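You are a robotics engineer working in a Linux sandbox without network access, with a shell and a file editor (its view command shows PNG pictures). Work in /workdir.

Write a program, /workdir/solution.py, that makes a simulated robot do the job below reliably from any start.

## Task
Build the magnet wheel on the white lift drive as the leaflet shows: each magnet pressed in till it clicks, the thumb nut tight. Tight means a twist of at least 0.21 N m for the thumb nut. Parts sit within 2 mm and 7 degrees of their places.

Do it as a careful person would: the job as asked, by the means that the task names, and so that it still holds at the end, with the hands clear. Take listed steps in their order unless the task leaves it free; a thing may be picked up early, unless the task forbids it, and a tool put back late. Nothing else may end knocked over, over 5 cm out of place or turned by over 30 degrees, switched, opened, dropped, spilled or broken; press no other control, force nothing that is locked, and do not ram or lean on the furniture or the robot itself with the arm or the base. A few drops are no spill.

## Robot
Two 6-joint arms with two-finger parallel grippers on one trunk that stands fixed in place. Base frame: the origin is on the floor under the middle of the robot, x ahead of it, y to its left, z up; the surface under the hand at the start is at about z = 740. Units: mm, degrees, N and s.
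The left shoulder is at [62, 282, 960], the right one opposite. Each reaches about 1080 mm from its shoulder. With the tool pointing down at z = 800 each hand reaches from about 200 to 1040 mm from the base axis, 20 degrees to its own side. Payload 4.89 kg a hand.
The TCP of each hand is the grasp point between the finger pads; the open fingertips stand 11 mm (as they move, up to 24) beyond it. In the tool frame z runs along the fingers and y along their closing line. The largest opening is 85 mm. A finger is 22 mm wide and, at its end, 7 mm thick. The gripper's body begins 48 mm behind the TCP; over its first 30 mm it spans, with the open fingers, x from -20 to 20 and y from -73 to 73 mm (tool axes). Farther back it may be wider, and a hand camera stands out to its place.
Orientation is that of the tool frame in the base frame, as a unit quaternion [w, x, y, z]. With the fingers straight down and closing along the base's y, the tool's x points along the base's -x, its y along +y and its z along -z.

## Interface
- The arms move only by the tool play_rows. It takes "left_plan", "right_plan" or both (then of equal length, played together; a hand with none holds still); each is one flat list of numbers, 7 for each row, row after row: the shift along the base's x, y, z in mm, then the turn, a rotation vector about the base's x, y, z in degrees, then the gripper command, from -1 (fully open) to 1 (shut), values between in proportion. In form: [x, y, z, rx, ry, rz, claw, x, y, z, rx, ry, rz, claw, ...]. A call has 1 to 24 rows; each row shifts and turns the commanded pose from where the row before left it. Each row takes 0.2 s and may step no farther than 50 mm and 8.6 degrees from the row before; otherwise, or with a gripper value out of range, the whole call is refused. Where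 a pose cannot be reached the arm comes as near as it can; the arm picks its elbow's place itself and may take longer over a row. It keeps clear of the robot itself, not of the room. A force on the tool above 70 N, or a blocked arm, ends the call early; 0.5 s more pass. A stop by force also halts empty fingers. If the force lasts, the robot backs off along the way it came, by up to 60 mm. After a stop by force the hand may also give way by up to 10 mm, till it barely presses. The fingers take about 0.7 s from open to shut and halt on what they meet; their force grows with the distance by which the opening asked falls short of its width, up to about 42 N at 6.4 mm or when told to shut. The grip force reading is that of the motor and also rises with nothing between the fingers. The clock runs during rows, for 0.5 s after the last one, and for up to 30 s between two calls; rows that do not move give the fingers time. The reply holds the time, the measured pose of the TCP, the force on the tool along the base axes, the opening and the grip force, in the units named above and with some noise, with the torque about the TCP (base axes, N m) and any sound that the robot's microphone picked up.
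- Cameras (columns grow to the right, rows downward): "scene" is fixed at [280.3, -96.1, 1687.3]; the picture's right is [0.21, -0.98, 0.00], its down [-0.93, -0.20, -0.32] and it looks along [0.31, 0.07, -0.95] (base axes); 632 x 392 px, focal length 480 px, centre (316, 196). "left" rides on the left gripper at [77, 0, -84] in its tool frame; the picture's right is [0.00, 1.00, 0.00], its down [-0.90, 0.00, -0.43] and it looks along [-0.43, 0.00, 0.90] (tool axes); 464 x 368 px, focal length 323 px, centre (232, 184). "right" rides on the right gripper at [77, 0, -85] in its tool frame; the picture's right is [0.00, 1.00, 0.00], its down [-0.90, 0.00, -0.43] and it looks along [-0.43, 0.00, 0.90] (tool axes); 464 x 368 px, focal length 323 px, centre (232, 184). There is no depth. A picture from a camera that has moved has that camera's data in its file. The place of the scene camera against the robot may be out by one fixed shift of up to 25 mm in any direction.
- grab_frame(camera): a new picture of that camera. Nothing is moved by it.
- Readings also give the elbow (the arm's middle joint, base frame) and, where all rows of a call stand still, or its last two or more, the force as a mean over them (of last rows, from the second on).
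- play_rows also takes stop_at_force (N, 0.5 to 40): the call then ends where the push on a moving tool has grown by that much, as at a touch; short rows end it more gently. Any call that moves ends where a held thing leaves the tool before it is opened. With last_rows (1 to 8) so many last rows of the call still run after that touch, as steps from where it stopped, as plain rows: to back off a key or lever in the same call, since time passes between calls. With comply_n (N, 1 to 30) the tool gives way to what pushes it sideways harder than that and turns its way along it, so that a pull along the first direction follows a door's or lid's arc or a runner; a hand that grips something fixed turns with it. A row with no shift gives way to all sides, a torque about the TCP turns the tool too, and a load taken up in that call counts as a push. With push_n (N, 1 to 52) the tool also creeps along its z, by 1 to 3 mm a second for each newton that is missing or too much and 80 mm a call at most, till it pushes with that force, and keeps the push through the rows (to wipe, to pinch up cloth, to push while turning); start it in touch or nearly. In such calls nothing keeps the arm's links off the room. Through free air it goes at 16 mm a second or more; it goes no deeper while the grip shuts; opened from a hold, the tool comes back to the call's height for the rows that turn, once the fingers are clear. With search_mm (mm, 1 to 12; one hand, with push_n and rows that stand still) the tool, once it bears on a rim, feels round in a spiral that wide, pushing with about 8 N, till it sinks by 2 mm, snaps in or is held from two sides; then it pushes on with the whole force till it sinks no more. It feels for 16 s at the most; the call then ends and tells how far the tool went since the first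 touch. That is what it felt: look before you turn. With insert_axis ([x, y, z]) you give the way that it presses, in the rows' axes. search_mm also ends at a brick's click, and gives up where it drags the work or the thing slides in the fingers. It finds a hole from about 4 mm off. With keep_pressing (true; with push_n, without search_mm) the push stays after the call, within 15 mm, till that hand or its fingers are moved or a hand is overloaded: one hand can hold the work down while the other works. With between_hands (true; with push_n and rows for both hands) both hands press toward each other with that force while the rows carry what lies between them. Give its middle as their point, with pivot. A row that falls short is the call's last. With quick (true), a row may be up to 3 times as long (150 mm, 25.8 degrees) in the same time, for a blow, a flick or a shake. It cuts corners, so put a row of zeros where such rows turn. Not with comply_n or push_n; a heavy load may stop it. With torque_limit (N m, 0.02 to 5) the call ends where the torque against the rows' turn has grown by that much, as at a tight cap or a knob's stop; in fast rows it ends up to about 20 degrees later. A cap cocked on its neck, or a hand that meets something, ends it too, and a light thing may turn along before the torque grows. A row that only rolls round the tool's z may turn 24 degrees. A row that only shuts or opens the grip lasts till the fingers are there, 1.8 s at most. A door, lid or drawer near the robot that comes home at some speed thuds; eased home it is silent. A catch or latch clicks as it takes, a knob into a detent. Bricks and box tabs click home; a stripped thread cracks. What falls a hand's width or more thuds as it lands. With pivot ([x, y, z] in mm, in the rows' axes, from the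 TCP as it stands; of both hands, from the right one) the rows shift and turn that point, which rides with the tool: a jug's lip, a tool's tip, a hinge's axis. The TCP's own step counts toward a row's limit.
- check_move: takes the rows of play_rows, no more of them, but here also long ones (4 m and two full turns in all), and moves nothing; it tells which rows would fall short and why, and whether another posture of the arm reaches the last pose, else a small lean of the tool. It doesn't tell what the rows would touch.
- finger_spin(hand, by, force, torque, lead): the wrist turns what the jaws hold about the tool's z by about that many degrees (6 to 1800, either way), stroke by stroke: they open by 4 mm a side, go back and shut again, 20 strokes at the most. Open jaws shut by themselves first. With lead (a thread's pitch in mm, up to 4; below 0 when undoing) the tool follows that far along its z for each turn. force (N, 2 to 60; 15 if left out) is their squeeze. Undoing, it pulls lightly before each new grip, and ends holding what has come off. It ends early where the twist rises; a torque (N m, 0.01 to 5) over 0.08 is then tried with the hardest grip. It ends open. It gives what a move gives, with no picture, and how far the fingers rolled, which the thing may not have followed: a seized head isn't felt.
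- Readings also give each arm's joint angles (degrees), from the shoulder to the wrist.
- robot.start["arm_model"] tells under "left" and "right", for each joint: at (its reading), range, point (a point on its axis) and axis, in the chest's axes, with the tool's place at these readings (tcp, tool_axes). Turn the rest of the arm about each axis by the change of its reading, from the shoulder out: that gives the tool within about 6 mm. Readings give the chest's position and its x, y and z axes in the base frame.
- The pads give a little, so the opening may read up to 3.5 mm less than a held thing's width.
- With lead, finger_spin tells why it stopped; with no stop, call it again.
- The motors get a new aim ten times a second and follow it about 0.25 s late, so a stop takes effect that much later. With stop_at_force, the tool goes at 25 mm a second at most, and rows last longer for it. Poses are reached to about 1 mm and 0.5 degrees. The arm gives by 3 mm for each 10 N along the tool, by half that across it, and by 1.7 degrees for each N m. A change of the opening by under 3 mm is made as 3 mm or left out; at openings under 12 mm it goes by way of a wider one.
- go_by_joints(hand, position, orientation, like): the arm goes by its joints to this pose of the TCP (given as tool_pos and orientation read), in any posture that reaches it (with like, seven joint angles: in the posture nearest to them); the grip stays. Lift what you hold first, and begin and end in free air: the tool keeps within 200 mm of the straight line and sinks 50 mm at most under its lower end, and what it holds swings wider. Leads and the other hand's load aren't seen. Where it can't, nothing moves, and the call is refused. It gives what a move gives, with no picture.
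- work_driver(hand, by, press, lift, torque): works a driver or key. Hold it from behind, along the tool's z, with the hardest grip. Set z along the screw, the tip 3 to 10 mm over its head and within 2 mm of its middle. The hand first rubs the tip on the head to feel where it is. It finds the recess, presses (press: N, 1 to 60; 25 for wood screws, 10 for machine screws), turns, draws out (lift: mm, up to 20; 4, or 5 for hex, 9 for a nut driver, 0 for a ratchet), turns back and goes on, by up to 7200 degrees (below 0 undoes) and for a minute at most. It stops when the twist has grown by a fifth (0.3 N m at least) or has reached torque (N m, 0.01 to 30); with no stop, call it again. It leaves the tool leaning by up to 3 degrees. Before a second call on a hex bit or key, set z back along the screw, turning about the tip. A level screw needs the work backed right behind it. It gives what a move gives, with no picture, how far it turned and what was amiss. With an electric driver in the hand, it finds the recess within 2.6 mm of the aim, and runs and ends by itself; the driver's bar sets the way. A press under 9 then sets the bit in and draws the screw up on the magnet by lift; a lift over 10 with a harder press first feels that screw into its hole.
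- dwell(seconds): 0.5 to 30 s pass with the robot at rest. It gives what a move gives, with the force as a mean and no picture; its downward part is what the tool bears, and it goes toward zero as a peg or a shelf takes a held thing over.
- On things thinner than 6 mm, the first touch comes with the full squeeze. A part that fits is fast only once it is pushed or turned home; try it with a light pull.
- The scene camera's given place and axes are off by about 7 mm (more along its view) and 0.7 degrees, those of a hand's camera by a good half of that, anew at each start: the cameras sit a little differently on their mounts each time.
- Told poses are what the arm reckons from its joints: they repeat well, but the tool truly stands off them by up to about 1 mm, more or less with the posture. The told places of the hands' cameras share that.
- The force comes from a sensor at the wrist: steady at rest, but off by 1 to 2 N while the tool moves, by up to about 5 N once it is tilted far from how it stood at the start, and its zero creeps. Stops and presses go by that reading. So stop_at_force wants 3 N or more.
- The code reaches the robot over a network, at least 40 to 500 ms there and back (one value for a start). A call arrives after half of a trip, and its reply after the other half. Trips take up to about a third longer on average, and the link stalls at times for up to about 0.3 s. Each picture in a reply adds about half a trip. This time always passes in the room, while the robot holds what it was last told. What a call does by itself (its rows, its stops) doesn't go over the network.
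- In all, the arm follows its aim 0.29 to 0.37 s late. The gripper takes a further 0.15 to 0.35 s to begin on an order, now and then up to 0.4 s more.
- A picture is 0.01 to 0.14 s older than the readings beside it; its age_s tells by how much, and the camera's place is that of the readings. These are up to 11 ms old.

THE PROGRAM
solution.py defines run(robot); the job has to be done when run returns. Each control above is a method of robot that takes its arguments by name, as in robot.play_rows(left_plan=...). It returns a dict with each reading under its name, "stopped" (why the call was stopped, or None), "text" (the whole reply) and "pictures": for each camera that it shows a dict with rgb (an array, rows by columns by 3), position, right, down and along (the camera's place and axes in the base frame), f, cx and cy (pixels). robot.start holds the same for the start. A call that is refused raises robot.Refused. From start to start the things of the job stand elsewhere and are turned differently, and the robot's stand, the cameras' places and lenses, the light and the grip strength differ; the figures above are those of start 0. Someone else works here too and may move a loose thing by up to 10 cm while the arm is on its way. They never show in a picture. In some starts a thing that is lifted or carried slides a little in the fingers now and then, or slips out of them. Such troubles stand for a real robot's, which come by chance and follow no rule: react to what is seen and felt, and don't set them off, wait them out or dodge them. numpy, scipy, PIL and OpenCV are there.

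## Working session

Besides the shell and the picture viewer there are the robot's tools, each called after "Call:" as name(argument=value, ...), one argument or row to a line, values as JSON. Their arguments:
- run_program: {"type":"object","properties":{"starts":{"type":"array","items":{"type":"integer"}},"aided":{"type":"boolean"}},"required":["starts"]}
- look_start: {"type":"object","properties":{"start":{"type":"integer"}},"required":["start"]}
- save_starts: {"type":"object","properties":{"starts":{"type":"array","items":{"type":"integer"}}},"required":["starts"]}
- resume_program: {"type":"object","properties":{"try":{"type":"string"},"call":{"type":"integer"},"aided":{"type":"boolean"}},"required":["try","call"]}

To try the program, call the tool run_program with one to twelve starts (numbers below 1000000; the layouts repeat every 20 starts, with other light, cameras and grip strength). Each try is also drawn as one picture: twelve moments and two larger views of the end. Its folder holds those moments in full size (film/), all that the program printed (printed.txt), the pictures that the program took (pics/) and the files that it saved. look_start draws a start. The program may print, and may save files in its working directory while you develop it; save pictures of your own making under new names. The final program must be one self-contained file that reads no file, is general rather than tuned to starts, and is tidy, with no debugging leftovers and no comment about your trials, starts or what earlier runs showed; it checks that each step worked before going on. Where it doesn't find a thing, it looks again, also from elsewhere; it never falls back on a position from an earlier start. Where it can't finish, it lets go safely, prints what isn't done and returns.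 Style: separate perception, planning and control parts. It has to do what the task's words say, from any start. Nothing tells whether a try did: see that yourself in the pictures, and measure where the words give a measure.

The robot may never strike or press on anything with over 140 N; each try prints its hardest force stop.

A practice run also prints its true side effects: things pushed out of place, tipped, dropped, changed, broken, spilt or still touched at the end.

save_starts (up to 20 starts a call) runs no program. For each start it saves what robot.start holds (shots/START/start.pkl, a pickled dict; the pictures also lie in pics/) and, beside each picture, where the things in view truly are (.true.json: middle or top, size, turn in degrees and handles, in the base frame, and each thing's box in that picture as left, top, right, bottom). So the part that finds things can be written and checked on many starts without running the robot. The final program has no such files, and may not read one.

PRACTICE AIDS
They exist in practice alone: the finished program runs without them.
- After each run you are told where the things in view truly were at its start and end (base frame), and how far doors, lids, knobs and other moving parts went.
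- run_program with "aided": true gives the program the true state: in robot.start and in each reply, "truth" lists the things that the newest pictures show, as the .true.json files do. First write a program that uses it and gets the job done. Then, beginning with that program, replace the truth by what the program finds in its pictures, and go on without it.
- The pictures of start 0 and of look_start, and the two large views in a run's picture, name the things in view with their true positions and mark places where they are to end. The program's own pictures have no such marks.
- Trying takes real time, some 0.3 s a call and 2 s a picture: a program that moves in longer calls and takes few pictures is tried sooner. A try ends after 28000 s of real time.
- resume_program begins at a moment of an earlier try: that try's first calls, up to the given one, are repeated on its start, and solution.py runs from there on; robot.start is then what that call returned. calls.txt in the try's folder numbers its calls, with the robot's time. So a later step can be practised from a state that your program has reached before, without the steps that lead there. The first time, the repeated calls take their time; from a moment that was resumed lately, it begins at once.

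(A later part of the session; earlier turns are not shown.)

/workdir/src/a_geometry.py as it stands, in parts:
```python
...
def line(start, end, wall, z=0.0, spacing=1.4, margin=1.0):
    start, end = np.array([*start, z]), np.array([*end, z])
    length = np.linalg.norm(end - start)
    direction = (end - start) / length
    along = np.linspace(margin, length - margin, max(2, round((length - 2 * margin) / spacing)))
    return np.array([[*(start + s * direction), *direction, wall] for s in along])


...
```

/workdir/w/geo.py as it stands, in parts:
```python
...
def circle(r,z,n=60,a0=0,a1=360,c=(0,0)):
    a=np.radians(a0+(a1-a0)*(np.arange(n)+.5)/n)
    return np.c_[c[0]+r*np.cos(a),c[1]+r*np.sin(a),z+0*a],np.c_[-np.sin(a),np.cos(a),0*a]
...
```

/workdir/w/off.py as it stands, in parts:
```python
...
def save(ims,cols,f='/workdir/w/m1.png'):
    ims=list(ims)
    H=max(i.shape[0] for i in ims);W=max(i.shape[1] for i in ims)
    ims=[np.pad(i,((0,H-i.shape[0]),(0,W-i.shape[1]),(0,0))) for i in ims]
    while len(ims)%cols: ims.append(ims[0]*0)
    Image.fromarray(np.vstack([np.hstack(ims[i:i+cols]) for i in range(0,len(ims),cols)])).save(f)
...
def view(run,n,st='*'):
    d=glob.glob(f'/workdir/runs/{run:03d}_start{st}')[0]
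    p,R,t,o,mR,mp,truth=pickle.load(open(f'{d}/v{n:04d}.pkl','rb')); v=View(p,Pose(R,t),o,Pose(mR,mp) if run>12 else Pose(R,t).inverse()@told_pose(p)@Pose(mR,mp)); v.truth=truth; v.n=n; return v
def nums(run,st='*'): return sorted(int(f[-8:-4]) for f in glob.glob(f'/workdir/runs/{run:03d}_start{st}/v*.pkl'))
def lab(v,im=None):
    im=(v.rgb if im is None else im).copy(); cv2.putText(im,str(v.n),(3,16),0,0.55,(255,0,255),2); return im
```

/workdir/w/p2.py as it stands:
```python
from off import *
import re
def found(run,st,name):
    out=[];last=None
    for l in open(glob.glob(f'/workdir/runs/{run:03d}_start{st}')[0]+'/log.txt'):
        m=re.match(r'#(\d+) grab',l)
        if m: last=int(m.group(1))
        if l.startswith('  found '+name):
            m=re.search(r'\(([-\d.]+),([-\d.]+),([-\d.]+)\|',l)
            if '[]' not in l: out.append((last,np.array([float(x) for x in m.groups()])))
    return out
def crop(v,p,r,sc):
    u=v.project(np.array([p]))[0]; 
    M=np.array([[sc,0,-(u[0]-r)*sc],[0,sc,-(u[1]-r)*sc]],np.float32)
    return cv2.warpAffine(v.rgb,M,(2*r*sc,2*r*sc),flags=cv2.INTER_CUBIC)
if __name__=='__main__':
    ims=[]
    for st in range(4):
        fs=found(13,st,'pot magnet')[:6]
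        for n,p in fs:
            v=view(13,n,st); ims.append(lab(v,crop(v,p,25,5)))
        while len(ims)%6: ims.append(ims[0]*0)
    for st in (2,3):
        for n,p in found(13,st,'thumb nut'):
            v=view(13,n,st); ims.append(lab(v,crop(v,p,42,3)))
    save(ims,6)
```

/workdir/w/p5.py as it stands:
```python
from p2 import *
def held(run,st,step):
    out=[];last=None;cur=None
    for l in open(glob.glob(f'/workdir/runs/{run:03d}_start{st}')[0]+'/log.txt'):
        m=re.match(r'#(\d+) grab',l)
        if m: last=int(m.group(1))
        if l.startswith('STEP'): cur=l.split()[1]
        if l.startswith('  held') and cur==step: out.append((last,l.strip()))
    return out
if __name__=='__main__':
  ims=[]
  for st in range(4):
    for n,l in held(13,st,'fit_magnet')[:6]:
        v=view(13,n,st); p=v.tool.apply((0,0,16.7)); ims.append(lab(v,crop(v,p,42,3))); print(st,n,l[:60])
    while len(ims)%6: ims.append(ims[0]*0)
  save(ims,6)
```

Call:
run_program(
  starts=[4,5,6,7,8,9,10,11],
)

```text
start 4: the program ran to its end; ended at 727 s after 264 calls; force stops 0; side effects: none; picture: runs/014_start4/film.png
truly, at the start (base frame, mm): lift drive middle [657.0, 76.0, 772.0], turned -101.0 degrees; wheel hub middle [704.0, -103.0, 751.0], turned -76.0 degrees; wheel arm middle [593.0, 362.0, 750.0], turned -86.0 degrees; wheel arm middle [593.0, 258.0, 750.0], turned 84.0 degrees; wheel arm middle [655.0, 362.0, 750.0], turned -96.0 degrees; wheel arm middle [655.0, 258.0, 750.0], turned 95.0 degrees; wheel arm middle [717.0, 362.0, 750.0], turned -82.0 degrees; wheel arm middle [717.0, 258.0, 750.0], turned 88.0 degrees; clamp disc middle [704.0, -179.0, 749.0], turned -90.0 degrees; pot magnet middle [590.0, -123.0, 751.0], turned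 90.0 degrees; pot magnet middle [590.0, -173.0, 751.0], turned 90.0 degrees; pot magnet middle [590.0, -223.0, 751.0], turned 90.0 degrees; pot magnet middle [636.0, -123.0, 751.0], turned 90.0 degrees; pot magnet middle [636.0, -173.0, 751.0], turned 90.0 degrees; pot magnet middle [636.0, -223.0, 751.0], turned 90.0 degrees; thumb nut middle [704.0, -247.0, 751.0], turned 90.0 degrees
truly, at the end (base frame, mm): lift drive middle [657.0, 77.0, 772.0], turned -101.0 degrees; wheel hub middle [663.0, 76.0, 778.0], turned -101.0 degrees; wheel arm middle [672.0, 123.0, 780.0], turned 78.0 degrees; wheel arm middle [699.0, 44.0, 780.0], turned -41.0 degrees; wheel arm middle [627.0, 107.0, 780.0], turned 139.0 degrees; wheel arm middle [654.0, 28.0, 780.0], turned -100.0 degrees; wheel arm middle [619.0, 61.0, 780.0], turned -162.0 degrees; wheel arm middle [708.0, 91.0, 780.0], turned 19.0 degrees; clamp disc middle [663.0, 75.0, 791.0], turned -84.0 degrees; pot magnet middle [650.0, 8.0, 787.0], turned -10.0 degrees; pot magnet middle [728.0, 98.0, 787.0], turned 110.0 degrees; pot magnet middle [611.0, 120.0, 787.0], turned -131.0 degrees; pot magnet middle [676.0, 143.0, 787.0], turned 169.0 degrees; pot magnet middle [599.0, 54.0, 787.0], turned -71.0 degrees; pot magnet middle [715.0, 30.0, 787.0], turned 49.0 degrees; thumb nut middle [663.0, 76.0, 803.0], turned 65.0 degrees
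the wheel arm isn't where it was; trying again

start 5: the program ran to its end; ended at 679 s after 248 calls; force stops 0; side effects: none; picture: runs/014_start5/film.png
truly, at the start (base frame, mm): lift drive middle [576.0, 12.0, 772.0], turned -93.0 degrees; wheel hub middle [655.0, -155.0, 751.0], turned -76.0 degrees; wheel arm middle [549.0, 312.0, 750.0], turned -86.0 degrees; wheel arm middle [549.0, 208.0, 750.0], turned 84.0 degrees; wheel arm middle [611.0, 313.0, 750.0], turned -96.0 degrees; wheel arm middle [611.0, 208.0, 750.0], turned 95.0 degrees; wheel arm middle [673.0, 313.0, 750.0], turned -82.0 degrees; wheel arm middle [673.0, 209.0, 750.0], turned 88.0 degrees; clamp disc middle [655.0, -231.0, 749.0], turned -90.0 degrees; pot magnet middle [541.0, -175.0, 751.0], turned 90.0 degrees; pot magnet middle [541.0, -225.0, 751.0], turned 90.0 degrees; pot magnet middle [541.0, -275.0, 751.0], turned 90.0 degrees; pot magnet middle [587.0, -175.0, 751.0], turned 90.0 degrees; pot magnet middle [587.0, -225.0, 751.0], turned 90.0 degrees; pot magnet middle [587.0, -275.0, 751.0], turned 90.0 degrees; thumb nut middle [655.0, -299.0, 751.0], turned 90.0 degrees
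truly, at the end (base frame, mm): lift drive middle [575.0, 13.0, 772.0], turned -94.0 degrees; wheel hub middle [581.0, 12.0, 778.0], turned -92.0 degrees; wheel arm middle [541.0, 38.0, 780.0], turned 147.0 degrees; wheel arm middle [578.0, -35.0, 780.0], turned -94.0 degrees; wheel arm middle [540.0, -9.0, 780.0], turned -153.0 degrees; wheel arm middle [583.0, 60.0, 780.0], turned 87.0 degrees; wheel arm middle [621.0, -13.0, 780.0], turned -34.0 degrees; wheel arm middle [624.0, 35.0, 780.0], turned 28.0 degrees; clamp disc middle [581.0, 13.0, 791.0], turned -91.0 degrees; pot magnet middle [577.0, -56.0, 787.0], turned -4.0 degrees; pot magnet middle [521.0, -19.0, 787.0], turned 117.0 degrees; pot magnet middle [523.0, 49.0, 787.0], turned -134.0 degrees; pot magnet middle [584.0, 81.0, 787.0], turned 177.0 degrees; pot magnet middle [642.0, 44.0, 787.0], turned 118.0 degrees; pot magnet middle [638.0, -25.0, 787.0], turned 56.0 degrees; thumb nut middle [581.0, 13.0, 803.0], turned 50.0 degrees
the wheel arm slipped out of the fingers; trying again
the wheel arm isn't where it was; trying again

start 6: the program ran to its end; ended at 681 s after 247 calls; force stops 0; side effects: none; picture: runs/014_start6/film.png
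truly, at the start (base frame, mm): lift drive middle [640.0, 47.0, 772.0], turned -91.0 degrees; wheel hub middle [642.0, -161.0, 751.0], turned -66.0 degrees; wheel arm middle [543.0, 312.0, 750.0], turned -86.0 degrees; wheel arm middle [543.0, 208.0, 750.0], turned 84.0 degrees; wheel arm middle [605.0, 312.0, 750.0], turned -96.0 degrees; wheel arm middle [605.0, 208.0, 750.0], turned 95.0 degrees; wheel arm middle [667.0, 312.0, 750.0], turned -82.0 degrees; wheel arm middle [667.0, 208.0, 750.0], turned 88.0 degrees; clamp disc middle [656.0, -236.0, 749.0], turned -80.0 degrees; pot magnet middle [534.0, -201.0, 751.0], turned 100.0 degrees; pot magnet middle [542.0, -250.0, 751.0], turned 100.0 degrees; pot magnet middle [551.0, -299.0, 751.0], turned 100.0 degrees; pot magnet middle [579.0, -193.0, 751.0], turned 100.0 degrees; pot magnet middle [588.0, -242.0, 751.0], turned 100.0 degrees; pot magnet middle [596.0, -291.0, 751.0], turned 100.0 degrees; thumb nut middle [668.0, -303.0, 751.0], turned 100.0 degrees
truly, at the end (base frame, mm): lift drive middle [638.0, 47.0, 772.0], turned -91.0 degrees; wheel hub middle [645.0, 47.0, 778.0], turned -92.0 degrees; wheel arm middle [603.0, 25.0, 780.0], turned -151.0 degrees; wheel arm middle [685.0, 22.0, 780.0], turned -31.0 degrees; wheel arm middle [604.0, 72.0, 780.0], turned 148.0 degrees; wheel arm middle [643.0, -1.0, 780.0], turned -91.0 degrees; wheel arm middle [646.0, 94.0, 780.0], turned 88.0 degrees; wheel arm middle [686.0, 69.0, 780.0], turned 29.0 degrees; clamp disc middle [645.0, 46.0, 791.0], turned -80.0 degrees; pot magnet middle [585.0, 15.0, 787.0], turned 129.0 degrees; pot magnet middle [586.0, 83.0, 787.0], turned -110.0 degrees; pot magnet middle [703.0, 11.0, 787.0], turned 69.0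 degrees; pot magnet middle [705.0, 80.0, 787.0], turned 129.0 degrees; pot magnet middle [647.0, 115.0, 787.0], turned -171.0 degrees; pot magnet middle [643.0, -22.0, 787.0], turned 10.0 degrees; thumb nut middle [644.0, 47.0, 803.0], turned 70.0 degrees
the wheel arm isn't where it was; trying again

start 7: the program ran to its end; ended at 626 s after 239 calls; force stops 0; side effects: none; picture: runs/014_start7/film.png
truly, at the start (base frame, mm): lift drive middle [582.0, 8.0, 772.0], turned -97.0 degrees; wheel hub middle [642.0, -165.0, 751.0], turned -66.0 degrees; wheel arm middle [543.0, 312.0, 750.0], turned -86.0 degrees; wheel arm middle [543.0, 208.0, 750.0], turned 84.0 degrees; wheel arm middle [605.0, 312.0, 750.0], turned -96.0 degrees; wheel arm middle [605.0, 208.0, 750.0], turned 95.0 degrees; wheel arm middle [667.0, 312.0, 750.0], turned -82.0 degrees; wheel arm middle [667.0, 208.0, 750.0], turned 88.0 degrees; clamp disc middle [654.0, -240.0, 749.0], turned -80.0 degrees; pot magnet middle [533.0, -204.0, 751.0], turned 100.0 degrees; pot magnet middle [541.0, -253.0, 751.0], turned 100.0 degrees; pot magnet middle [549.0, -302.0, 751.0], turned 100.0 degrees; pot magnet middle [578.0, -196.0, 751.0], turned 100.0 degrees; pot magnet middle [586.0, -246.0, 751.0], turned 100.0 degrees; pot magnet middle [595.0, -295.0, 751.0], turned 100.0 degrees; thumb nut middle [666.0, -307.0, 751.0], turned 100.0 degrees
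truly, at the end (base frame, mm): lift drive middle [581.0, 7.0, 772.0], turned -97.0 degrees; wheel hub middle [587.0, 6.0, 778.0], turned -94.0 degrees; wheel arm middle [548.0, 33.0, 780.0], turned 146.0 degrees; wheel arm middle [583.0, -40.0, 780.0], turned -96.0 degrees; wheel arm middle [591.0, 54.0, 780.0], turned 85.0 degrees; wheel arm middle [626.0, -20.0, 780.0], turned -35.0 degrees; wheel arm middle [545.0, -14.0, 780.0], turned -154.0 degrees; wheel arm middle [630.0, 27.0, 780.0], turned 25.0 degrees; clamp disc middle [588.0, 7.0, 791.0], turned -71.0 degrees; pot magnet middle [530.0, 45.0, 787.0], turned -114.0 degrees; pot magnet middle [526.0, -23.0, 787.0], turned 126.0 degrees; pot magnet middle [593.0, 75.0, 787.0], turned -175.0 degrees; pot magnet middle [644.0, -32.0, 787.0], turned 65.0 degrees; pot magnet middle [649.0, 36.0, 787.0], turned 125.0 degrees; pot magnet middle [581.0, -61.0, 787.0], turned 4.0 degrees; thumb nut middle [587.0, 6.0, 803.0], turned 62.0 degrees

start 8: the program crashed; ended at 71 s after 33 calls; force stops 0; side effects: none; picture: runs/014_start8/film.png
truly, at the start (base frame, mm): lift drive middle [635.0, 26.0, 772.0], turned -95.0 degrees; wheel hub middle [660.0, -186.0, 751.0], turned -80.0 degrees; wheel arm middle [551.0, 318.0, 750.0], turned -89.0 degrees; wheel arm middle [546.0, 214.0, 750.0], turned 81.0 degrees; wheel arm middle [613.0, 315.0, 750.0], turned -99.0 degrees; wheel arm middle [608.0, 211.0, 750.0], turned 92.0 degrees; wheel arm middle [675.0, 312.0, 750.0], turned -85.0 degrees; wheel arm middle [669.0, 208.0, 750.0], turned 85.0 degrees; clamp disc middle [655.0, -262.0, 749.0], turned -94.0 degrees; pot magnet middle [545.0, -198.0, 751.0], turned 86.0 degrees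; pot magnet middle [541.0, -248.0, 751.0], turned 86.0 degrees; pot magnet middle [538.0, -297.0, 751.0], turned 86.0 degrees; pot magnet middle [591.0, -201.0, 751.0], turned 86.0 degrees; pot magnet middle [587.0, -251.0, 751.0], turned 86.0 degrees; pot magnet middle [583.0, -301.0, 751.0], turned 86.0 degrees; thumb nut middle [649.0, -330.0, 751.0], turned 86.0 degrees
truly, at the end (base frame, mm): lift drive middle [635.0, 26.0, 772.0], turned -95.0 degrees; wheel hub middle [660.0, -186.0, 751.0], turned -80.0 degrees; wheel arm middle [551.0, 318.0, 750.0], turned -89.0 degrees; wheel arm middle [546.0, 214.0, 750.0], turned 81.0 degrees; wheel arm middle [613.0, 315.0, 750.0], turned -99.0 degrees; wheel arm middle [675.0, 312.0, 750.0], turned -85.0 degrees; wheel arm middle [669.0, 208.0, 750.0], turned 85.0 degrees; clamp disc middle [655.0, -262.0, 749.0], turned -94.0 degrees; pot magnet middle [545.0, -198.0, 751.0], turned 86.0 degrees; pot magnet middle [541.0, -248.0, 751.0], turned 86.0 degrees; arm tray middle [610.0, 263.0, 744.0], turned -93.0 degrees; magnet wheel leaflet middle [852.0, 42.0, 873.0], turned -89.0 degrees; magnet tray middle [605.0, -252.0, 744.0], turned -94.0 degrees
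Traceback (most recent call last):
  File "solution.py", line 1019, in run
    _run(_SPY[0])
    ~~~~^^^^^^^^^
  File "solution.py", line 977, in run
    Builder(robot).build()
    ~~~~~~~~~~~~~~~~~~~~^^
  File "solution.py", line 965, in build
    self.attempt(self.fit_hub)
    ~~~~~~~~~~~~^^^^^^^^^^^^^^
  File "solution.py", line 954, in attempt
    return step(*arguments)
  File "solution.py", line 854, in fit_hub
    grip = self.fetch(HUB, None)
  File "solution.py", line 772, in fetch
    part = self.find(shape)
  File "solution.py", line 756, in find
    self.survey(x, y * side, yaw)
    ~~~~~~~~~~~^^^^^^^^^^^^^^^^^^
  File "solution.py", line 741, in survey
    self.use(self.left if y > self.drive.p[1] else self.right)
    ~~~~~~~~^^^^^^^^^^^^^^^^^^^^^^^^^^^^^^^^^^^^^^^^^^^^^^^^^^
  File "solution.py", line 678, in use
    self.calibrate()
    ~~~~~~~~~~~~~~^^
  File "solution.py", line 712, in calibrate
    rings = [find_ring(view, spindle.p).pose for view in views]
             ^^^^^^^^^^^^^^^^^^^^^^^^^^^^^^^
AttributeError: 'NoneType' object has no attribute 'pose'

start 9: the program ran to its end; ended at 852 s after 290 calls; force stops 0; side effects: none; picture: runs/014_start9/film.png
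truly, at the start (base frame, mm): lift drive middle [573.0, 25.0, 772.0], turned -12.0 degrees; wheel hub middle [646.0, -156.0, 751.0], turned -65.0 degrees; wheel arm middle [543.0, 312.0, 750.0], turned -86.0 degrees; wheel arm middle [543.0, 208.0, 750.0], turned 84.0 degrees; wheel arm middle [605.0, 312.0, 750.0], turned -96.0 degrees; wheel arm middle [605.0, 208.0, 750.0], turned 95.0 degrees; wheel arm middle [667.0, 312.0, 750.0], turned -82.0 degrees; wheel arm middle [667.0, 208.0, 750.0], turned 88.0 degrees; clamp disc middle [660.0, -230.0, 749.0], turned -79.0 degrees; pot magnet middle [538.0, -197.0, 751.0], turned 101.0 degrees; pot magnet middle [547.0, -246.0, 751.0], turned 101.0 degrees; pot magnet middle [557.0, -295.0, 751.0], turned 101.0 degrees; pot magnet middle [583.0, -188.0, 751.0], turned 101.0 degrees; pot magnet middle [592.0, -237.0, 751.0], turned 101.0 degrees; pot magnet middle [602.0, -287.0, 751.0], turned 101.0 degrees; thumb nut middle [673.0, -297.0, 751.0], turned 101.0 degrees
truly, at the end (base frame, mm): lift drive middle [572.0, 25.0, 772.0], turned -12.0 degrees; wheel hub middle [573.0, 31.0, 778.0], turned -73.0 degrees; wheel arm middle [605.0, 64.0, 780.0], turned 47.0 degrees; wheel arm middle [619.0, 20.0, 780.0], turned -13.0 degrees; wheel arm middle [541.0, -4.0, 780.0], turned -133.0 degrees; wheel arm middle [528.0, 43.0, 780.0], turned 164.0 degrees; wheel arm middle [560.0, 76.0, 780.0], turned 106.0 degrees; wheel arm middle [586.0, -14.0, 780.0], turned -74.0 degrees; clamp disc middle [574.0, 31.0, 791.0], turned -79.0 degrees; pot magnet middle [620.0, 80.0, 787.0], turned 148.0 degrees; pot magnet middle [592.0, -35.0, 787.0], turned 27.0 degrees; pot magnet middle [527.0, -20.0, 787.0], turned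 -34.0 degrees; pot magnet middle [639.0, 15.0, 787.0], turned 88.0 degrees; pot magnet middle [510.0, 48.0, 790.0], turned -107.0 degrees; pot magnet middle [554.0, 96.0, 787.0], turned -152.0 degrees; thumb nut middle [573.0, 31.0, 803.0], turned 71.0 degrees
the wheel arm slid in the fingers; trying again
the wheel arm isn't where it was; trying again

start 10: the program ran to its end; ended at 655 s after 246 calls; force stops 0; side effects: none; picture: runs/014_start10/film.png
truly, at the start (base frame, mm): lift drive middle [569.0, 35.0, 772.0], turned -99.0 degrees; wheel hub middle [656.0, -170.0, 751.0], turned -68.0 degrees; wheel arm middle [543.0, 312.0, 750.0], turned -86.0 degrees; wheel arm middle [543.0, 208.0, 750.0], turned 84.0 degrees; wheel arm middle [605.0, 312.0, 750.0], turned -96.0 degrees; wheel arm middle [605.0, 208.0, 750.0], turned 95.0 degrees; wheel arm middle [667.0, 312.0, 750.0], turned -82.0 degrees; wheel arm middle [667.0, 208.0, 750.0], turned 88.0 degrees; clamp disc middle [667.0, -246.0, 749.0], turned -82.0 degrees; pot magnet middle [546.0, -206.0, 751.0], turned 98.0 degrees; pot magnet middle [554.0, -256.0, 751.0], turned 98.0 degrees; pot magnet middle [561.0, -305.0, 751.0], turned 98.0 degrees; pot magnet middle [592.0, -200.0, 751.0], turned 98.0 degrees; pot magnet middle [599.0, -249.0, 751.0], turned 98.0 degrees; pot magnet middle [606.0, -299.0, 751.0], turned 98.0 degrees; thumb nut middle [677.0, -313.0, 751.0], turned 98.0 degrees
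truly, at the end (base frame, mm): lift drive middle [569.0, 36.0, 772.0], turned -99.0 degrees; wheel hub middle [575.0, 35.0, 778.0], turned -96.0 degrees; wheel arm middle [531.0, 16.0, 780.0], turned -157.0 degrees; wheel arm middle [569.0, -12.0, 780.0], turned -98.0 degrees; wheel arm middle [536.0, 62.0, 780.0], turned 145.0 degrees; wheel arm middle [579.0, 82.0, 780.0], turned 85.0 degrees; wheel arm middle [618.0, 54.0, 780.0], turned 24.0 degrees; wheel arm middle [613.0, 7.0, 780.0], turned -37.0 degrees; clamp disc middle [575.0, 35.0, 791.0], turned -82.0 degrees; pot magnet middle [630.0, -6.0, 787.0], turned 62.0 degrees; pot magnet middle [512.0, 7.0, 787.0], turned 122.0 degrees; pot magnet middle [566.0, -33.0, 787.0], turned 0.0 degrees; pot magnet middle [637.0, 63.0, 787.0], turned 123.0 degrees; pot magnet middle [581.0, 103.0, 787.0], turned -176.0 degrees; pot magnet middle [519.0, 74.0, 787.0], turned -117.0 degrees; thumb nut middle [575.0, 35.0, 803.0], turned 70.0 degrees

start 11: the program ran to its end; ended at 663 s after 263 calls; force stops 0; side effects: none; picture: runs/014_start11/film.png
truly, at the start (base frame, mm): lift drive middle [589.0, 45.0, 772.0], turned -89.0 degrees; wheel hub middle [660.0, -150.0, 751.0], turned -74.0 degrees; wheel arm middle [543.0, 312.0, 750.0], turned -86.0 degrees; wheel arm middle [543.0, 208.0, 750.0], turned 84.0 degrees; wheel arm middle [605.0, 312.0, 750.0], turned -96.0 degrees; wheel arm middle [605.0, 208.0, 750.0], turned 95.0 degrees; wheel arm middle [667.0, 312.0, 750.0], turned -82.0 degrees; wheel arm middle [667.0, 208.0, 750.0], turned 88.0 degrees; clamp disc middle [663.0, -226.0, 749.0], turned -88.0 degrees; pot magnet middle [547.0, -174.0, 751.0], turned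 92.0 degrees; pot magnet middle [548.0, -224.0, 751.0], turned 92.0 degrees; pot magnet middle [550.0, -274.0, 751.0], turned 92.0 degrees; pot magnet middle [593.0, -172.0, 751.0], turned 92.0 degrees; pot magnet middle [594.0, -222.0, 751.0], turned 92.0 degrees; pot magnet middle [596.0, -272.0, 751.0], turned 92.0 degrees; thumb nut middle [665.0, -294.0, 751.0], turned 92.0 degrees
truly, at the end (base frame, mm): lift drive middle [588.0, 46.0, 772.0], turned -89.0 degrees; wheel hub middle [594.0, 46.0, 778.0], turned -89.0 degrees; wheel arm middle [553.0, 23.0, 780.0], turned -151.0 degrees; wheel arm middle [636.0, 23.0, 780.0], turned -29.0 degrees; wheel arm middle [553.0, 69.0, 780.0], turned 151.0 degrees; wheel arm middle [595.0, -2.0, 780.0], turned -89.0 degrees; wheel arm middle [593.0, 93.0, 780.0], turned 91.0 degrees; wheel arm middle [634.0, 70.0, 780.0], turned 31.0 degrees; clamp disc middle [595.0, 46.0, 791.0], turned -88.0 degrees; pot magnet middle [595.0, -23.0, 787.0], turned 3.0 degrees; pot magnet middle [534.0, 80.0, 787.0], turned -117.0 degrees; pot magnet middle [535.0, 12.0, 787.0], turned 121.0 degrees; pot magnet middle [654.0, 12.0, 787.0], turned 63.0 degrees; pot magnet middle [593.0, 115.0, 787.0], turned -177.0 degrees; pot magnet middle [653.0, 81.0, 787.0], turned 134.0 degrees; thumb nut middle [594.0, 46.0, 803.0], turned 73.0 degrees
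the wheel arm slipped out of the fingers; trying again
the wheel arm isn't where it was; trying again
```

```bash
cd /workdir/runs; for s in 4 5 6 9 11; do echo "== $s"; grep -n -B7 -A10 SETBACK 014_start$s/log.txt | grep -v 'grab' | sed -E "s/ M\[[^]]*\]//; s/\{[^}]*\}//; s/ t0.0//g" | cut -c1-210 | awk '!/survey/ || ++n<8' | head -30; done
```

```text
== 4
198-  hub (-0.00,-0.24,11.80|0.15) 0.95
199-  ARM IN (0.15,-0.33,-0.07|-0.52 t1.3) 0.98
200-STEP fit_arm (5,)
201-#122 289.4 play l n24  [602.4, 226.3, 853.8] y-47.9 t0.1 F[-0.3, 0.3, 1.1] w27.9 g0.1 
202-#123 292.1 play l n9  [595.0, 258.8, 809.2] y-96.3 t0.1 F[-0.3, -0.1, 1.2] w27.9 g0.0 
204-  found wheel arm [] for (590.63,232.41,755.49|-96.55)
205:SETBACK the wheel arm isn't where it was
206-STEP fit_arm (5,)
207-#125 298.0 play l n16  [581.5, 242.3, 922.5] y-0.3 t0.3 F[-0.3, 0.2, 0.2] w85.2 g0.1 
209-  survey wheel arm (720.45,341.21,756.19|-45.61) 0.83
210-  survey wheel arm (741.58,4.03,756.86|-40.42) 0.71
211-  survey wheel arm (624.85,105.65,757.57|137.49) 0.61
212-  survey pot magnet (682.80,55.80,760.43|-0.00) 0.82
213-  survey clamp disc (771.94,347.38,754.86|-0.00) 0.63
214-#127 304.7 play l n9  [701.3, 360.1, 810.3] y-45.4 t0.1 F[-0.2, 0.2, 1.1] w27.9 g0.0 
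== 5
165-  found wheel arm [('(608.58,291.44,756.32|-95.53)', 1.0)] for (608.38,291.50,756.49|-95.81)
166-#102 239.0 play l n1  [611.6, 318.5, 786.3] y84.2 t0.2 F[-0.1, 0.6, 0.8] w28.0 g0.1 
167-#103 240.8 play l n4  [611.6, 318.5, 770.6] y84.2 t0.2 F[-0.3, -0.2, 0.8] w28.0 g0.1 
168-#104 242.7 play l n2  [611.5, 318.5, 770.6] y84.7 t0.2 F[-0.3, -0.2, 0.9] w14.0 g34.8 
169-#105 245.3 play l n21  [587.5, 213.9, 853.8] y41.5 t0.3 F[0.4, 0.9, 0.4] w0.0 g28.0 heard: thud | stopped in row 9 (left hand): the held thing left the tool; the commanded pose is now the measured one
171:SETBACK the wheel arm slipped out of the fingers
172-STEP fit_arm (4,)
173-#107 248.7 play l n10  [548.3, 318.9, 810.8] y94.2 t0.4 F[0.8, 0.5, 0.1] w28.0 g0.1 
175-  found wheel arm [('(550.28,290.87,756.36|-85.55)', 1.0)] for (550.28,291.35,755.76|-85.59)
176-#109 251.7 play l n1  [547.5, 318.1, 786.2] y94.2 t0.5 F[0.2, -0.2, 1.4] w28.0 g0.0 
177-#110 253.4 play l n4  [548.3, 318.2, 771.1] y94.2 t0.5 F[-0.2, 0.9, -0.1] w28.0 g0.0 
178-#111 255.2 play l n2  [548.2, 318.2, 771.2] y94.6 t0.4 F[0.5, 0.4, -0.1] w14.0 g34.6 
179-#112 260.5 play l n22  [548.5, 33.7, 829.0] y-32.0 t0.2 F[0.2, 0.2, 1.1] w14.0 g35.1 
181-  held (0.03,-0.00,-0.18|0.30) 0.84 free [-0.57  0.03 -1.42] [1.51 0.76 0.22] 0.92
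--
191-  ring (0.16,0.02,0.00|0.00) 0.65
192-  hub (0.10,0.25,11.80|0.54) 0.85
193-  ARM IN (0.09,0.24,-0.11|0.11 t0.1) 0.91
194-STEP fit_arm (5,)
195-#120 275.6 play l n12  [671.9, 210.2, 811.8] y-92.4 t0.3 F[0.5, 0.3, 0.8] w28.0 g0.1 
197-  found wheel arm [] for (670.96,182.77,757.84|-92.47)
198:SETBACK the wheel arm isn't where it was
199-STEP fit_arm (5,)
200-#122 281.6 play l n16  [578.7, 237.8, 928.8] y-0.1 t0.4 F[0.2, 0.1, 0.0] w85.1 g0.1 
202-  survey wheel arm (581.74,226.90,756.44|-130.78) 1.0
203-  survey wheel arm (613.36,262.40,755.84|48.19) 0.59
204-#124 290.4 play l n19  [598.8, 247.4, 811.2] y-131.0 t0.1 F[0.6, 0.3, 0.9] w28.3 g0.0 
206-  found wheel arm [('(581.56,226.77,756.58|-130.82)', 0.98)] for (581.74,226.90,756.44|-130.78)
207-#126 293.8 play l n1  [599.1, 247.4, 786.2] y-130.8 t0.1 F[0.6, -0.2, 0.4] w28.3 g0.1 
208-#127 295.5 play l n4  [599.1, 247.4, 771.6] y-130.8 t0.1 F[0.2, 0.4, 1.3] w28.3 g0.0 
== 6
138-  ring (0.04,0.21,0.00|-0.00) 0.81
139-  hub (0.14,0.13,11.80|-0.45) 0.96
140-  ARM IN (-0.37,0.32,0.42|0.42 t0.5) 0.94
141-STEP fit_arm (3,)
142-#90 213.6 play l n18  [665.0, 319.3, 810.6] y-82.0 t0.2 F[0.0, 0.3, 0.2] w27.9 g0.1 
144-  found wheel arm [] for (669.92,291.61,755.91|-81.89)
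145:SETBACK the wheel arm isn't where it was
146-STEP fit_arm (3,)
147-#92 219.1 play l n14  [580.8, 241.9, 925.7] y0.1 t0.3 F[0.0, -0.3, -0.3] w85.3 g0.1 
149-  survey wheel arm (639.36,211.93,756.22|-78.26) 1.0
150-  survey wheel arm (602.73,291.44,756.13|-95.89) 0.99
151-  survey wheel arm (544.11,291.12,756.19|-85.96) 0.97
152-  survey wheel arm (628.99,257.69,756.98|102.81) 0.6
153-#94 226.1 play l n13  [633.5, 239.1, 811.0] y-78.4 t0.1 F[-0.1, 0.1, 0.0] w28.3 g0.0 
155-  found wheel arm [('(639.28,211.36,756.68|-78.36)', 1.0)] for (639.36,211.93,756.22|-78.26)
== 9
124-  found wheel arm [('(667.54,228.98,755.86|88.04)', 1.0)] for (667.85,228.67,755.57|88.26)
125-#78 202.6 play l n1  [666.6, 201.8, 785.6] y88.4 t0.1 F[-0.3, -0.2, 0.2] w28.1 g0.1 
126-#79 204.4 play l n4  [666.3, 201.8, 770.3] y88.4 t0.1 F[-0.1, -0.2, -0.1] w28.1 g0.2 
127-#80 206.3 play l n2  [666.2, 201.8, 770.4] y88.4 t0.1 F[-0.1, 0.0, 0.3] w13.9 g20.3 
128-#81 209.7 play l n11  [560.8, 69.8, 827.6] y107.8 t0.1 F[-0.2, -0.1, 0.3] w13.9 g21.1 
130-  held (0.05,-0.66,0.07|-1.38) 0.4 free [ 1.92 -0.45 -1.63] [-1.35 -2.22 -0.88] 0.49
131:SETBACK the wheel arm slid in the fingers
132-#83 213.2 play l n9  [666.0, 201.9, 784.9] y88.2 t0.2 F[-0.2, -0.1, 0.0] w13.9 g20.4 
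133-#84 215.8 play l n11  [666.6, 201.8, 773.3] y88.2 t0.3 F[-0.2, -0.1, 0.6] w13.9 g20.7 stopped in row 8 (left hand): TOUCH
134-#85 217.7 play l n2  [666.6, 201.8, 773.4] y88.2 t0.2 F[-0.6, 0.2, 0.2] w23.2 g0.1 
135-#86 219.4 play l n3  [666.5, 201.7, 808.5] y88.2 t0.2 F[-0.1, -0.2, -0.8] w23.2 g0.1 
136-STEP fit_arm (2,)
137-#87 225.3 play l n24  [666.6, 319.6, 831.9] y-82.2 t0.4 F[-0.4, 0.1, 0.4] w28.1 g0.1 
138-#88 226.8 play l n2  [666.6, 319.3, 810.3] y-82.1 t0.4 F[-0.2, 0.3, 0.4] w28.1 g0.0 
140-  found wheel arm [('(670.14,291.00,755.99|-81.85)', 1.0)] for (669.96,291.10,755.43|-82.02)
141-#90 230.4 play l n1  [665.8, 318.7, 785.6] y-81.7 t0.1 F[-0.7, 0.2, -0.5] w28.1 g0.0 
--
205-  ring (-0.10,0.00,0.00|-0.00) 0.79
206-  hub (0.01,0.03,11.80|-0.75) 0.94
207-  ARM IN (0.74,1.03,-0.44|1.17 t2.0) 0.93
208-STEP fit_arm (5,)
209-#131 323.6 play l n11  [605.2, 207.2, 810.2] y-82.5 t0.2 F[-0.5, -0.1, -0.1] w28.1 g0.1 
211-  found wheel arm [] for (608.86,180.30,755.96|-82.36)
212:SETBACK the wheel arm isn't where it was
213-STEP fit_arm (5,)
214-#133 329.8 play l n15  [578.1, 238.0, 924.2] y-0.3 t0.2 F[-0.5, -0.4, -0.8] w85.2 g0.0 
216-  survey wheel arm (667.40,228.56,755.98|88.69) 1.0
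217-  survey wheel arm (665.94,186.19,756.51|-91.54) 0.65
218-  survey pot magnet (794.05,89.18,759.42|-0.00) 0.92
219-#135 338.1 play l n14  [667.2, 200.9, 808.9] y88.5 t0.3 F[-0.5, -0.5, -0.1] w27.6 g0.1 
== 11
153-  found wheel arm [('(670.10,291.40,756.49|-81.97)', 1.0)] for (670.21,290.86,755.60|-81.92)
154-#98 211.4 play l n1  [666.0, 318.7, 786.7] y-81.7 t0.2 F[0.2, -0.4, 0.4] w28.1 g0.0 
155-#99 213.0 play l n4  [666.1, 318.8, 771.3] y-81.7 t0.3 F[0.2, -0.4, 0.6] w28.1 g0.0 
156-#100 214.5 play l n2  [666.0, 318.7, 771.3] y-81.7 t0.3 F[0.5, -0.4, 0.2] w13.9 g29.0 
157-#101 218.9 play l n24  [617.1, 162.1, 854.6] y34.6 t0.1 F[0.4, -0.1, 0.1] w0.0 g23.5 stopped in row 18 (left hand): the held thing left the tool; the commanded pose is now the measured one
159:SETBACK the wheel arm slipped out of the fingers
160-STEP fit_arm (3,)
161-#103 223.7 play l n19  [605.7, 317.6, 810.7] y-96.1 t0.4 F[-0.1, 0.1, 0.4] w28.1 g0.1 
163-  found wheel arm [] for (602.81,290.53,756.17|-95.96)
164:SETBACK the wheel arm isn't where it was
165-STEP fit_arm (3,)
166-#105 229.4 play l n16  [572.0, 236.6, 928.8] y0.2 t0.1 F[0.1, -0.3, 0.0] w85.2 g0.0 
168-  survey wheel arm (651.93,189.41,755.76|15.83) 1.0
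169-  survey wheel arm (675.14,226.52,755.97|-90.44) 0.99
170-  survey wheel arm (544.39,290.60,755.78|-85.85) 0.99
171-  survey wheel arm (674.45,273.66,757.50|89.77) 0.62
172-  survey wheel arm (603.81,176.15,757.22|-163.86) 0.59
173-#107 234.9 play l n6  [625.5, 181.7, 810.9] y15.6 t0.2 F[0.3, -0.1, 0.2] w27.5 g0.0 
```

```bash
cd /workdir/runs; awk '/STEP fit_magnet/{c++} c>=1' 014_start9/log.txt | grep -E 'STEP|PECK|heard|pressed|top|MAGNET IN|held|SEARCH|  arm|TOUCH' | sed -E "s/ M\[[^]]*\]//; s/\{[^}]*\}//; s/ t0.0//g; s/pot magnet//; s/stopped in row [0-9]+ \((right|left) hand\)//" | cut -c1-170 | grep -A22 'fit_magnet (3' | head -40; echo; tail -16 014_start8/log.txt | sed -E "s/ M\[[^]]*\]//" | cut -c1-150; cd ../w; python3 - <<'E'
from off import *
save([lab(view(14,n,8)) for n in nums(14,8)[-6:]],3)
E
```

```text
STEP fit_magnet (3,)
#190 447.8 play r n4  [591.5, -237.1, 776.4] y-0.0 t0.1 F[-0.5, 0.1, -0.1] w26.8 g0.1 
  held (-1.61,0.51,-0.17|0.00) 0.86 free [-0.16  0.41 -2.2 ] [-0.  -0.4  0. ] 0.95
  arm (0.19,1.69,0.00|1.88) 0.95
#196 461.7 play r n11  [506.1, 45.9, 820.0] y168.5 t0.4 F[-0.7, -0.2, -0.3] w12.8 g20.6 : TOUCH
  PECK  (0, 0) (0.50,-0.20,9.13|-0.00 t0.2) -> (0.04,-0.26,8.13|-0.00 t0.3) True [-0.7 -0.2 -0.3]
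#198 465.8 play r n11  [505.4, 46.0, 819.7] y168.5 t0.4 F[-0.3, 0.1, 0.1] w12.8 g21.1 : TOUCH
  PECK  (0.7, 0) (0.86,0.02,9.03|-0.00 t0.3) -> (0.71,-0.22,7.83|-0.00 t0.3) True [-0.3  0.1  0.1]
#200 469.9 play r n11  [506.0, 45.3, 819.1] y168.5 t0.3 F[0.1, -0.2, 0.8] w12.8 g20.8 : TOUCH
  PECK  (0, 0.7) (0.42,0.77,8.73|-0.00 t0.3) -> (0.03,0.18,7.23|-0.00 t0.3) True [ 0.1 -0.2  0.8]
#202 474.1 play r n10  [507.5, 45.6, 818.1] y168.5 t0.3 F[0.5, -0.2, 0.6] w12.8 g20.9 : TOUCH
  PECK  (-0.7, 0) (-0.81,-0.19,8.43|-0.00 t0.3) -> (-1.38,-0.41,6.23|-0.00 t0.3) True [ 0.5 -0.2  0.6]
#204 478.1 play r n10  [506.1, 46.2, 818.6] y168.5 t0.6 F[0.2, -1.4, 0.5] w12.8 g21.2 : TOUCH
  PECK  (0, -0.7) (0.54,-0.93,8.44|-0.00 t0.4) -> (-0.03,-0.63,6.74|-0.00 t0.4) True [ 0.2 -1.4  0.5]
#206 482.2 play r n11  [504.9, 44.9, 819.0] y168.5 t0.6 F[-0.1, 0.2, -0.1] w12.8 g21.4 : TOUCH
  PECK  (0.8, 0.8) (1.18,0.94,8.54|-0.00 t0.4) -> (0.89,0.88,7.14|-0.00 t0.4) True [-0.1  0.2 -0.1]
#208 486.4 play r n11  [506.8, 44.8, 818.3] y168.5 t0.3 F[-0.5, -0.1, 0.7] w12.8 g20.5 : TOUCH
  PECK  (-0.8, 0.8) (-0.63,1.00,8.63|-0.00 t0.2) -> (-0.87,0.65,6.43|-0.00 t0.2) True [-0.5 -0.1  0.7]
#210 490.9 play r n11  [507.6, 45.5, 817.7] y168.5 t0.3 F[0.9, -0.9, 0.1] w12.8 g21.0 : TOUCH
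  PECK  (-0.8, -0.8) (-1.18,-0.33,8.73|-0.00 t0.2) -> (-1.54,-0.20,5.83|-0.00 t0.2) True [ 0.9 -0.9  0.1]
#213 496.6 play r n11  [505.6, 46.0, 817.9] y168.5 t0.3 F[-0.1, -0.4, 0.3] w12.8 g20.5 : TOUCH
  PECK  (0.8, -0.8) (0.96,-0.31,8.43|-0.00 t0.2) -> (0.52,-0.29,6.03|-0.00 t0.2) True [-0.1 -0.4  0.3]
  SEARCH (2.43,-2.26,1.03|0.57 t0.1)

#18 44.0 play l n9  [519.6, 369.8, 959.9] y-0.1 t0.0 F[0.1, -0.2, 0.4] w85.2 g0.1 
#19 46.9 play r n11  [632.0, 26.5, 870.1] y-0.0 t0.0 F[-0.1, -0.8, -0.5] w85.2 g0.0 
#20 grab right
#21 50.6 play r n4  [599.5, 26.7, 803.8] y0.0 t0.2 F[0.4, -0.3, -0.1] w0.0 g29.2 
#22 53.9 play r n21 {'stop_at_force': 4} [599.5, 26.8, 794.2] y0.0 t0.2 F[0.4, 0.0, 0.7] w0.0 g25.5 stopped in row 13 (right hand): TOUCH
#23 55.0 play r n2  [599.4, 26.5, 854.3] y-0.0 t0.0 F[-0.3, 0.0, -0.5] w0.0 g29.3 
#24 56.5 play r n4  [627.9, 71.4, 870.3] y-0.0 t0.3 F[0.0, -0.4, -0.7] w84.9 g0.0 
#25 grab right
#26 60.4 play r n15  [634.9, 38.8, 824.6] y100.1 t0.3 F[0.3, -0.7, 0.2] w84.9 g0.1 
#27 grab right
#28 64.3 play r n15  [654.7, 1.4, 816.2] y0.2 t0.4 F[0.4, -0.1, -0.5] w84.9 g0.0 
#29 grab right
#30 68.2 play r n15  [634.9, 14.3, 825.1] y-100.1 t0.1 F[-0.2, -0.4, -0.5] w84.9 g0.1 
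#31 grab right
#32 70.8 play r n9  [588.8, 36.0, 878.7] y-49.9 t0.0 F[0.4, -0.6, -0.3] w84.9 g0.0 
#33 grab right
```

View /workdir/w/m1.png

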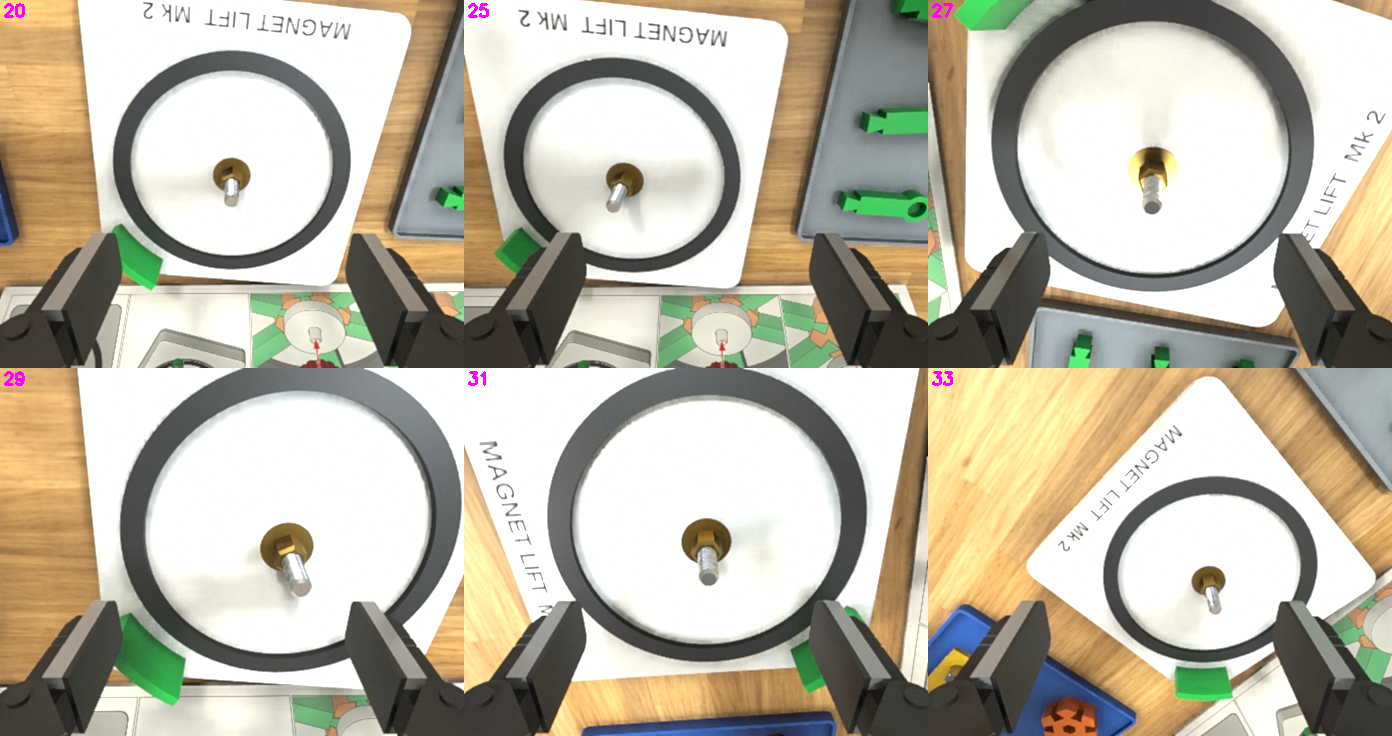

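```bash
cd /workdir/w; cat > p7.py <<'E'
from p5 import *
import sys
run=14
for step in ('fit_hub','fit_arm','fit_magnet','fit_disc','fit_nut'):
    rows=[]
    for st in (4,5,6,7,9,10,11):
        for n,l in held(run,st,step):
            x=[float(a) for a in re.findall(r'-?\d+\.\d*',l)]
            rows.append([st,n,*x])
    r=np.array(rows); print(step,'\n mean',r[:,2:].mean(0),'\n std ',r[:,2:].std(0),'\n min ',r[:,2:].min(0))
    for q in r:
        if abs(q[2])>1 or abs(q[10])>1.6 or q[7]<0.7: print('    ',q)
E
python3 p7.py
```

```text
fit_hub 
 mean [ 0.11 -0.02 -0.12 -0.02  0.    0.9   0.03  0.03  0.    0.11  0.34 -0.03  0.93] 
 std  [0.14 0.44 0.16 0.14 0.   0.06 0.12 0.47 0.31 0.14 0.17 0.11 0.03] 
 min  [-0.13 -0.83 -0.28 -0.27  0.    0.8  -0.23 -0.78 -0.33 -0.11  0.1  -0.22  0.89]
fit_arm 
 mean [ 0.05 -0.01 -0.05  0.02  0.    0.91  0.54 -0.01 -0.65 -0.1  -0.44  0.02  0.92] 
 std  [0.21 0.4  0.14 0.3  0.   0.1  0.52 0.38 0.47 0.67 0.51 0.25 0.1 ] 
 min  [-0.37 -1.02 -0.41 -1.38  0.    0.4  -0.67 -1.07 -1.97 -1.42 -2.22 -0.88  0.49]
     [  7.   111.     0.14   0.24  -0.41   0.03   0.     0.89  -0.67   0.22  -1.97  -0.07   0.69   0.25   0.98]
     [ 9.   82.    0.05 -0.66  0.07 -1.38  0.    0.4   1.92 -0.45 -1.63 -1.35 -2.22 -0.88  0.49]
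fit_magnet 
 mean [ 0.05  0.06  0.02  0.    0.    0.95 -0.17  0.07  0.29 -0.05 -0.28  0.    0.96] 
 std  [0.36 0.39 0.07 0.   0.   0.05 0.32 0.38 0.65 0.64 0.44 0.   0.05] 
 min  [-1.61 -1.18 -0.17  0.    0.    0.82 -0.95 -1.2  -2.2  -1.85 -1.61 -0.    0.82]
     [  9.   194.    -1.61   0.51  -0.17   0.     0.     0.86  -0.16   0.41  -2.2   -0.    -0.4    0.     0.95]
fit_disc 
 mean [ 0.1   0.27 -0.13  0.    0.    0.89  0.21  0.26 -0.32 -0.09 -0.05  0.    0.87] 
 std  [0.25 0.32 0.16 0.   0.   0.04 0.22 0.31 0.5  0.22 0.32 0.   0.04] 
 min  [-0.26 -0.2  -0.31  0.    0.    0.83 -0.22 -0.2  -0.84 -0.52 -0.49 -0.    0.83]
fit_nut 
 mean [ 0.02  0.28 -0.07 -0.14  0.    0.84  0.25  0.27 -0.37  0.53 -0.1  -0.05  0.85] 
 std  [0.28 0.33 0.06 0.31 0.   0.07 0.53 0.32 0.51 0.59 0.4  0.2  0.04] 
 min  [-0.43 -0.22 -0.14 -0.55  0.    0.75 -0.54 -0.19 -1.01 -0.53 -0.59 -0.33  0.79]
```

```bash
cd /workdir/w; cat > pk.py <<'E'
import re,sys,glob,collections,numpy as np
from off import *
pts=collections.defaultdict(list)
for run in sys.argv[1:]:
  for d in sorted(glob.glob(f'/workdir/runs/{int(run):03d}_*')):
    seq=collections.defaultdict(list); cur=None
    for l in open(d+'/log.txt'):
        if l.startswith('STEP'): cur=l.split()[1][4:]; seq[cur].append(0)
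        if l.startswith('  PECK'):
            seq[cur][-1]+=1
            m=re.findall(r'\(([-\d.]+),([-\d.]+),([-\d.]+)\|([-\d.]+)',l); a,b=[[float(x) for x in q] for q in m[:2]]
            pts[cur].append((a[0],a[1],b[0],b[1],b[2],a[3]))
        if l.startswith('  SEARCH'): seq[cur][-1]+=100
    print(d[-12:].split('start')[1],' '.join(f"{k}:{''.join(str(x) if x<10 else '[%d]'%x for x in v)}" for k,v in seq.items()))
ims=[]
for k,e in (('arm',12),('magnet',6),('hub',14.2)):
    im=np.full((420,420,3),255,np.uint8)
    for g in range(-2,3): cv2.line(im,(210+100*g,0),(210+100*g,420),(200,200,200)); cv2.line(im,(0,210+100*g),(420,210+100*g),(200,200,200))
    for p in pts[k]:
        ok=p[4]<e-2.5
        cv2.circle(im,(int(210+100*p[0]),int(210-100*p[1])),4,(0,160,0) if ok else (255,0,0),-1)
    P=np.array(pts[k]); ok=P[:,4]<e-2.5; print(k,len(P),'ok',ok.sum(),'end mean',P[ok,2:5].mean(0),'std',P[ok,2:5].std(0))
    cv2.putText(im,k,(5,15),0,.6,(0,0,0)); ims.append(im)
save(ims,3,'/workdir/w/m2.png')
E
python3 pk.py 14
```

```text
10 hub:1 arm:111111 magnet:111313 disc:1 nut:1
11 hub:1 arm:11100111 magnet:111514 disc:1 nut:1
4 hub:1 arm:1111101 magnet:621111 disc:1 nut:1
5 hub:1 arm:11110101 magnet:221121 disc:1 nut:1
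6 hub:1 arm:1110111 magnet:111113 disc:1 nut:1
7 hub:1 arm:111121 magnet:111111 disc:1 nut:1
8 hub:0
9 hub:1 arm:11011202 magnet:111[109]41 disc:1 nut:1
arm 45 ok 42 end mean [ 0.45 -0.01 -0.  ] std [0.35 0.31 0.27]
magnet 75 ok 41 end mean [ 0.09 -0.01  0.68] std [0.41 0.38 0.35]
hub 7 ok 7 end mean [ 0.22 -0.06  0.24] std [0.24 0.23 0.22]
```

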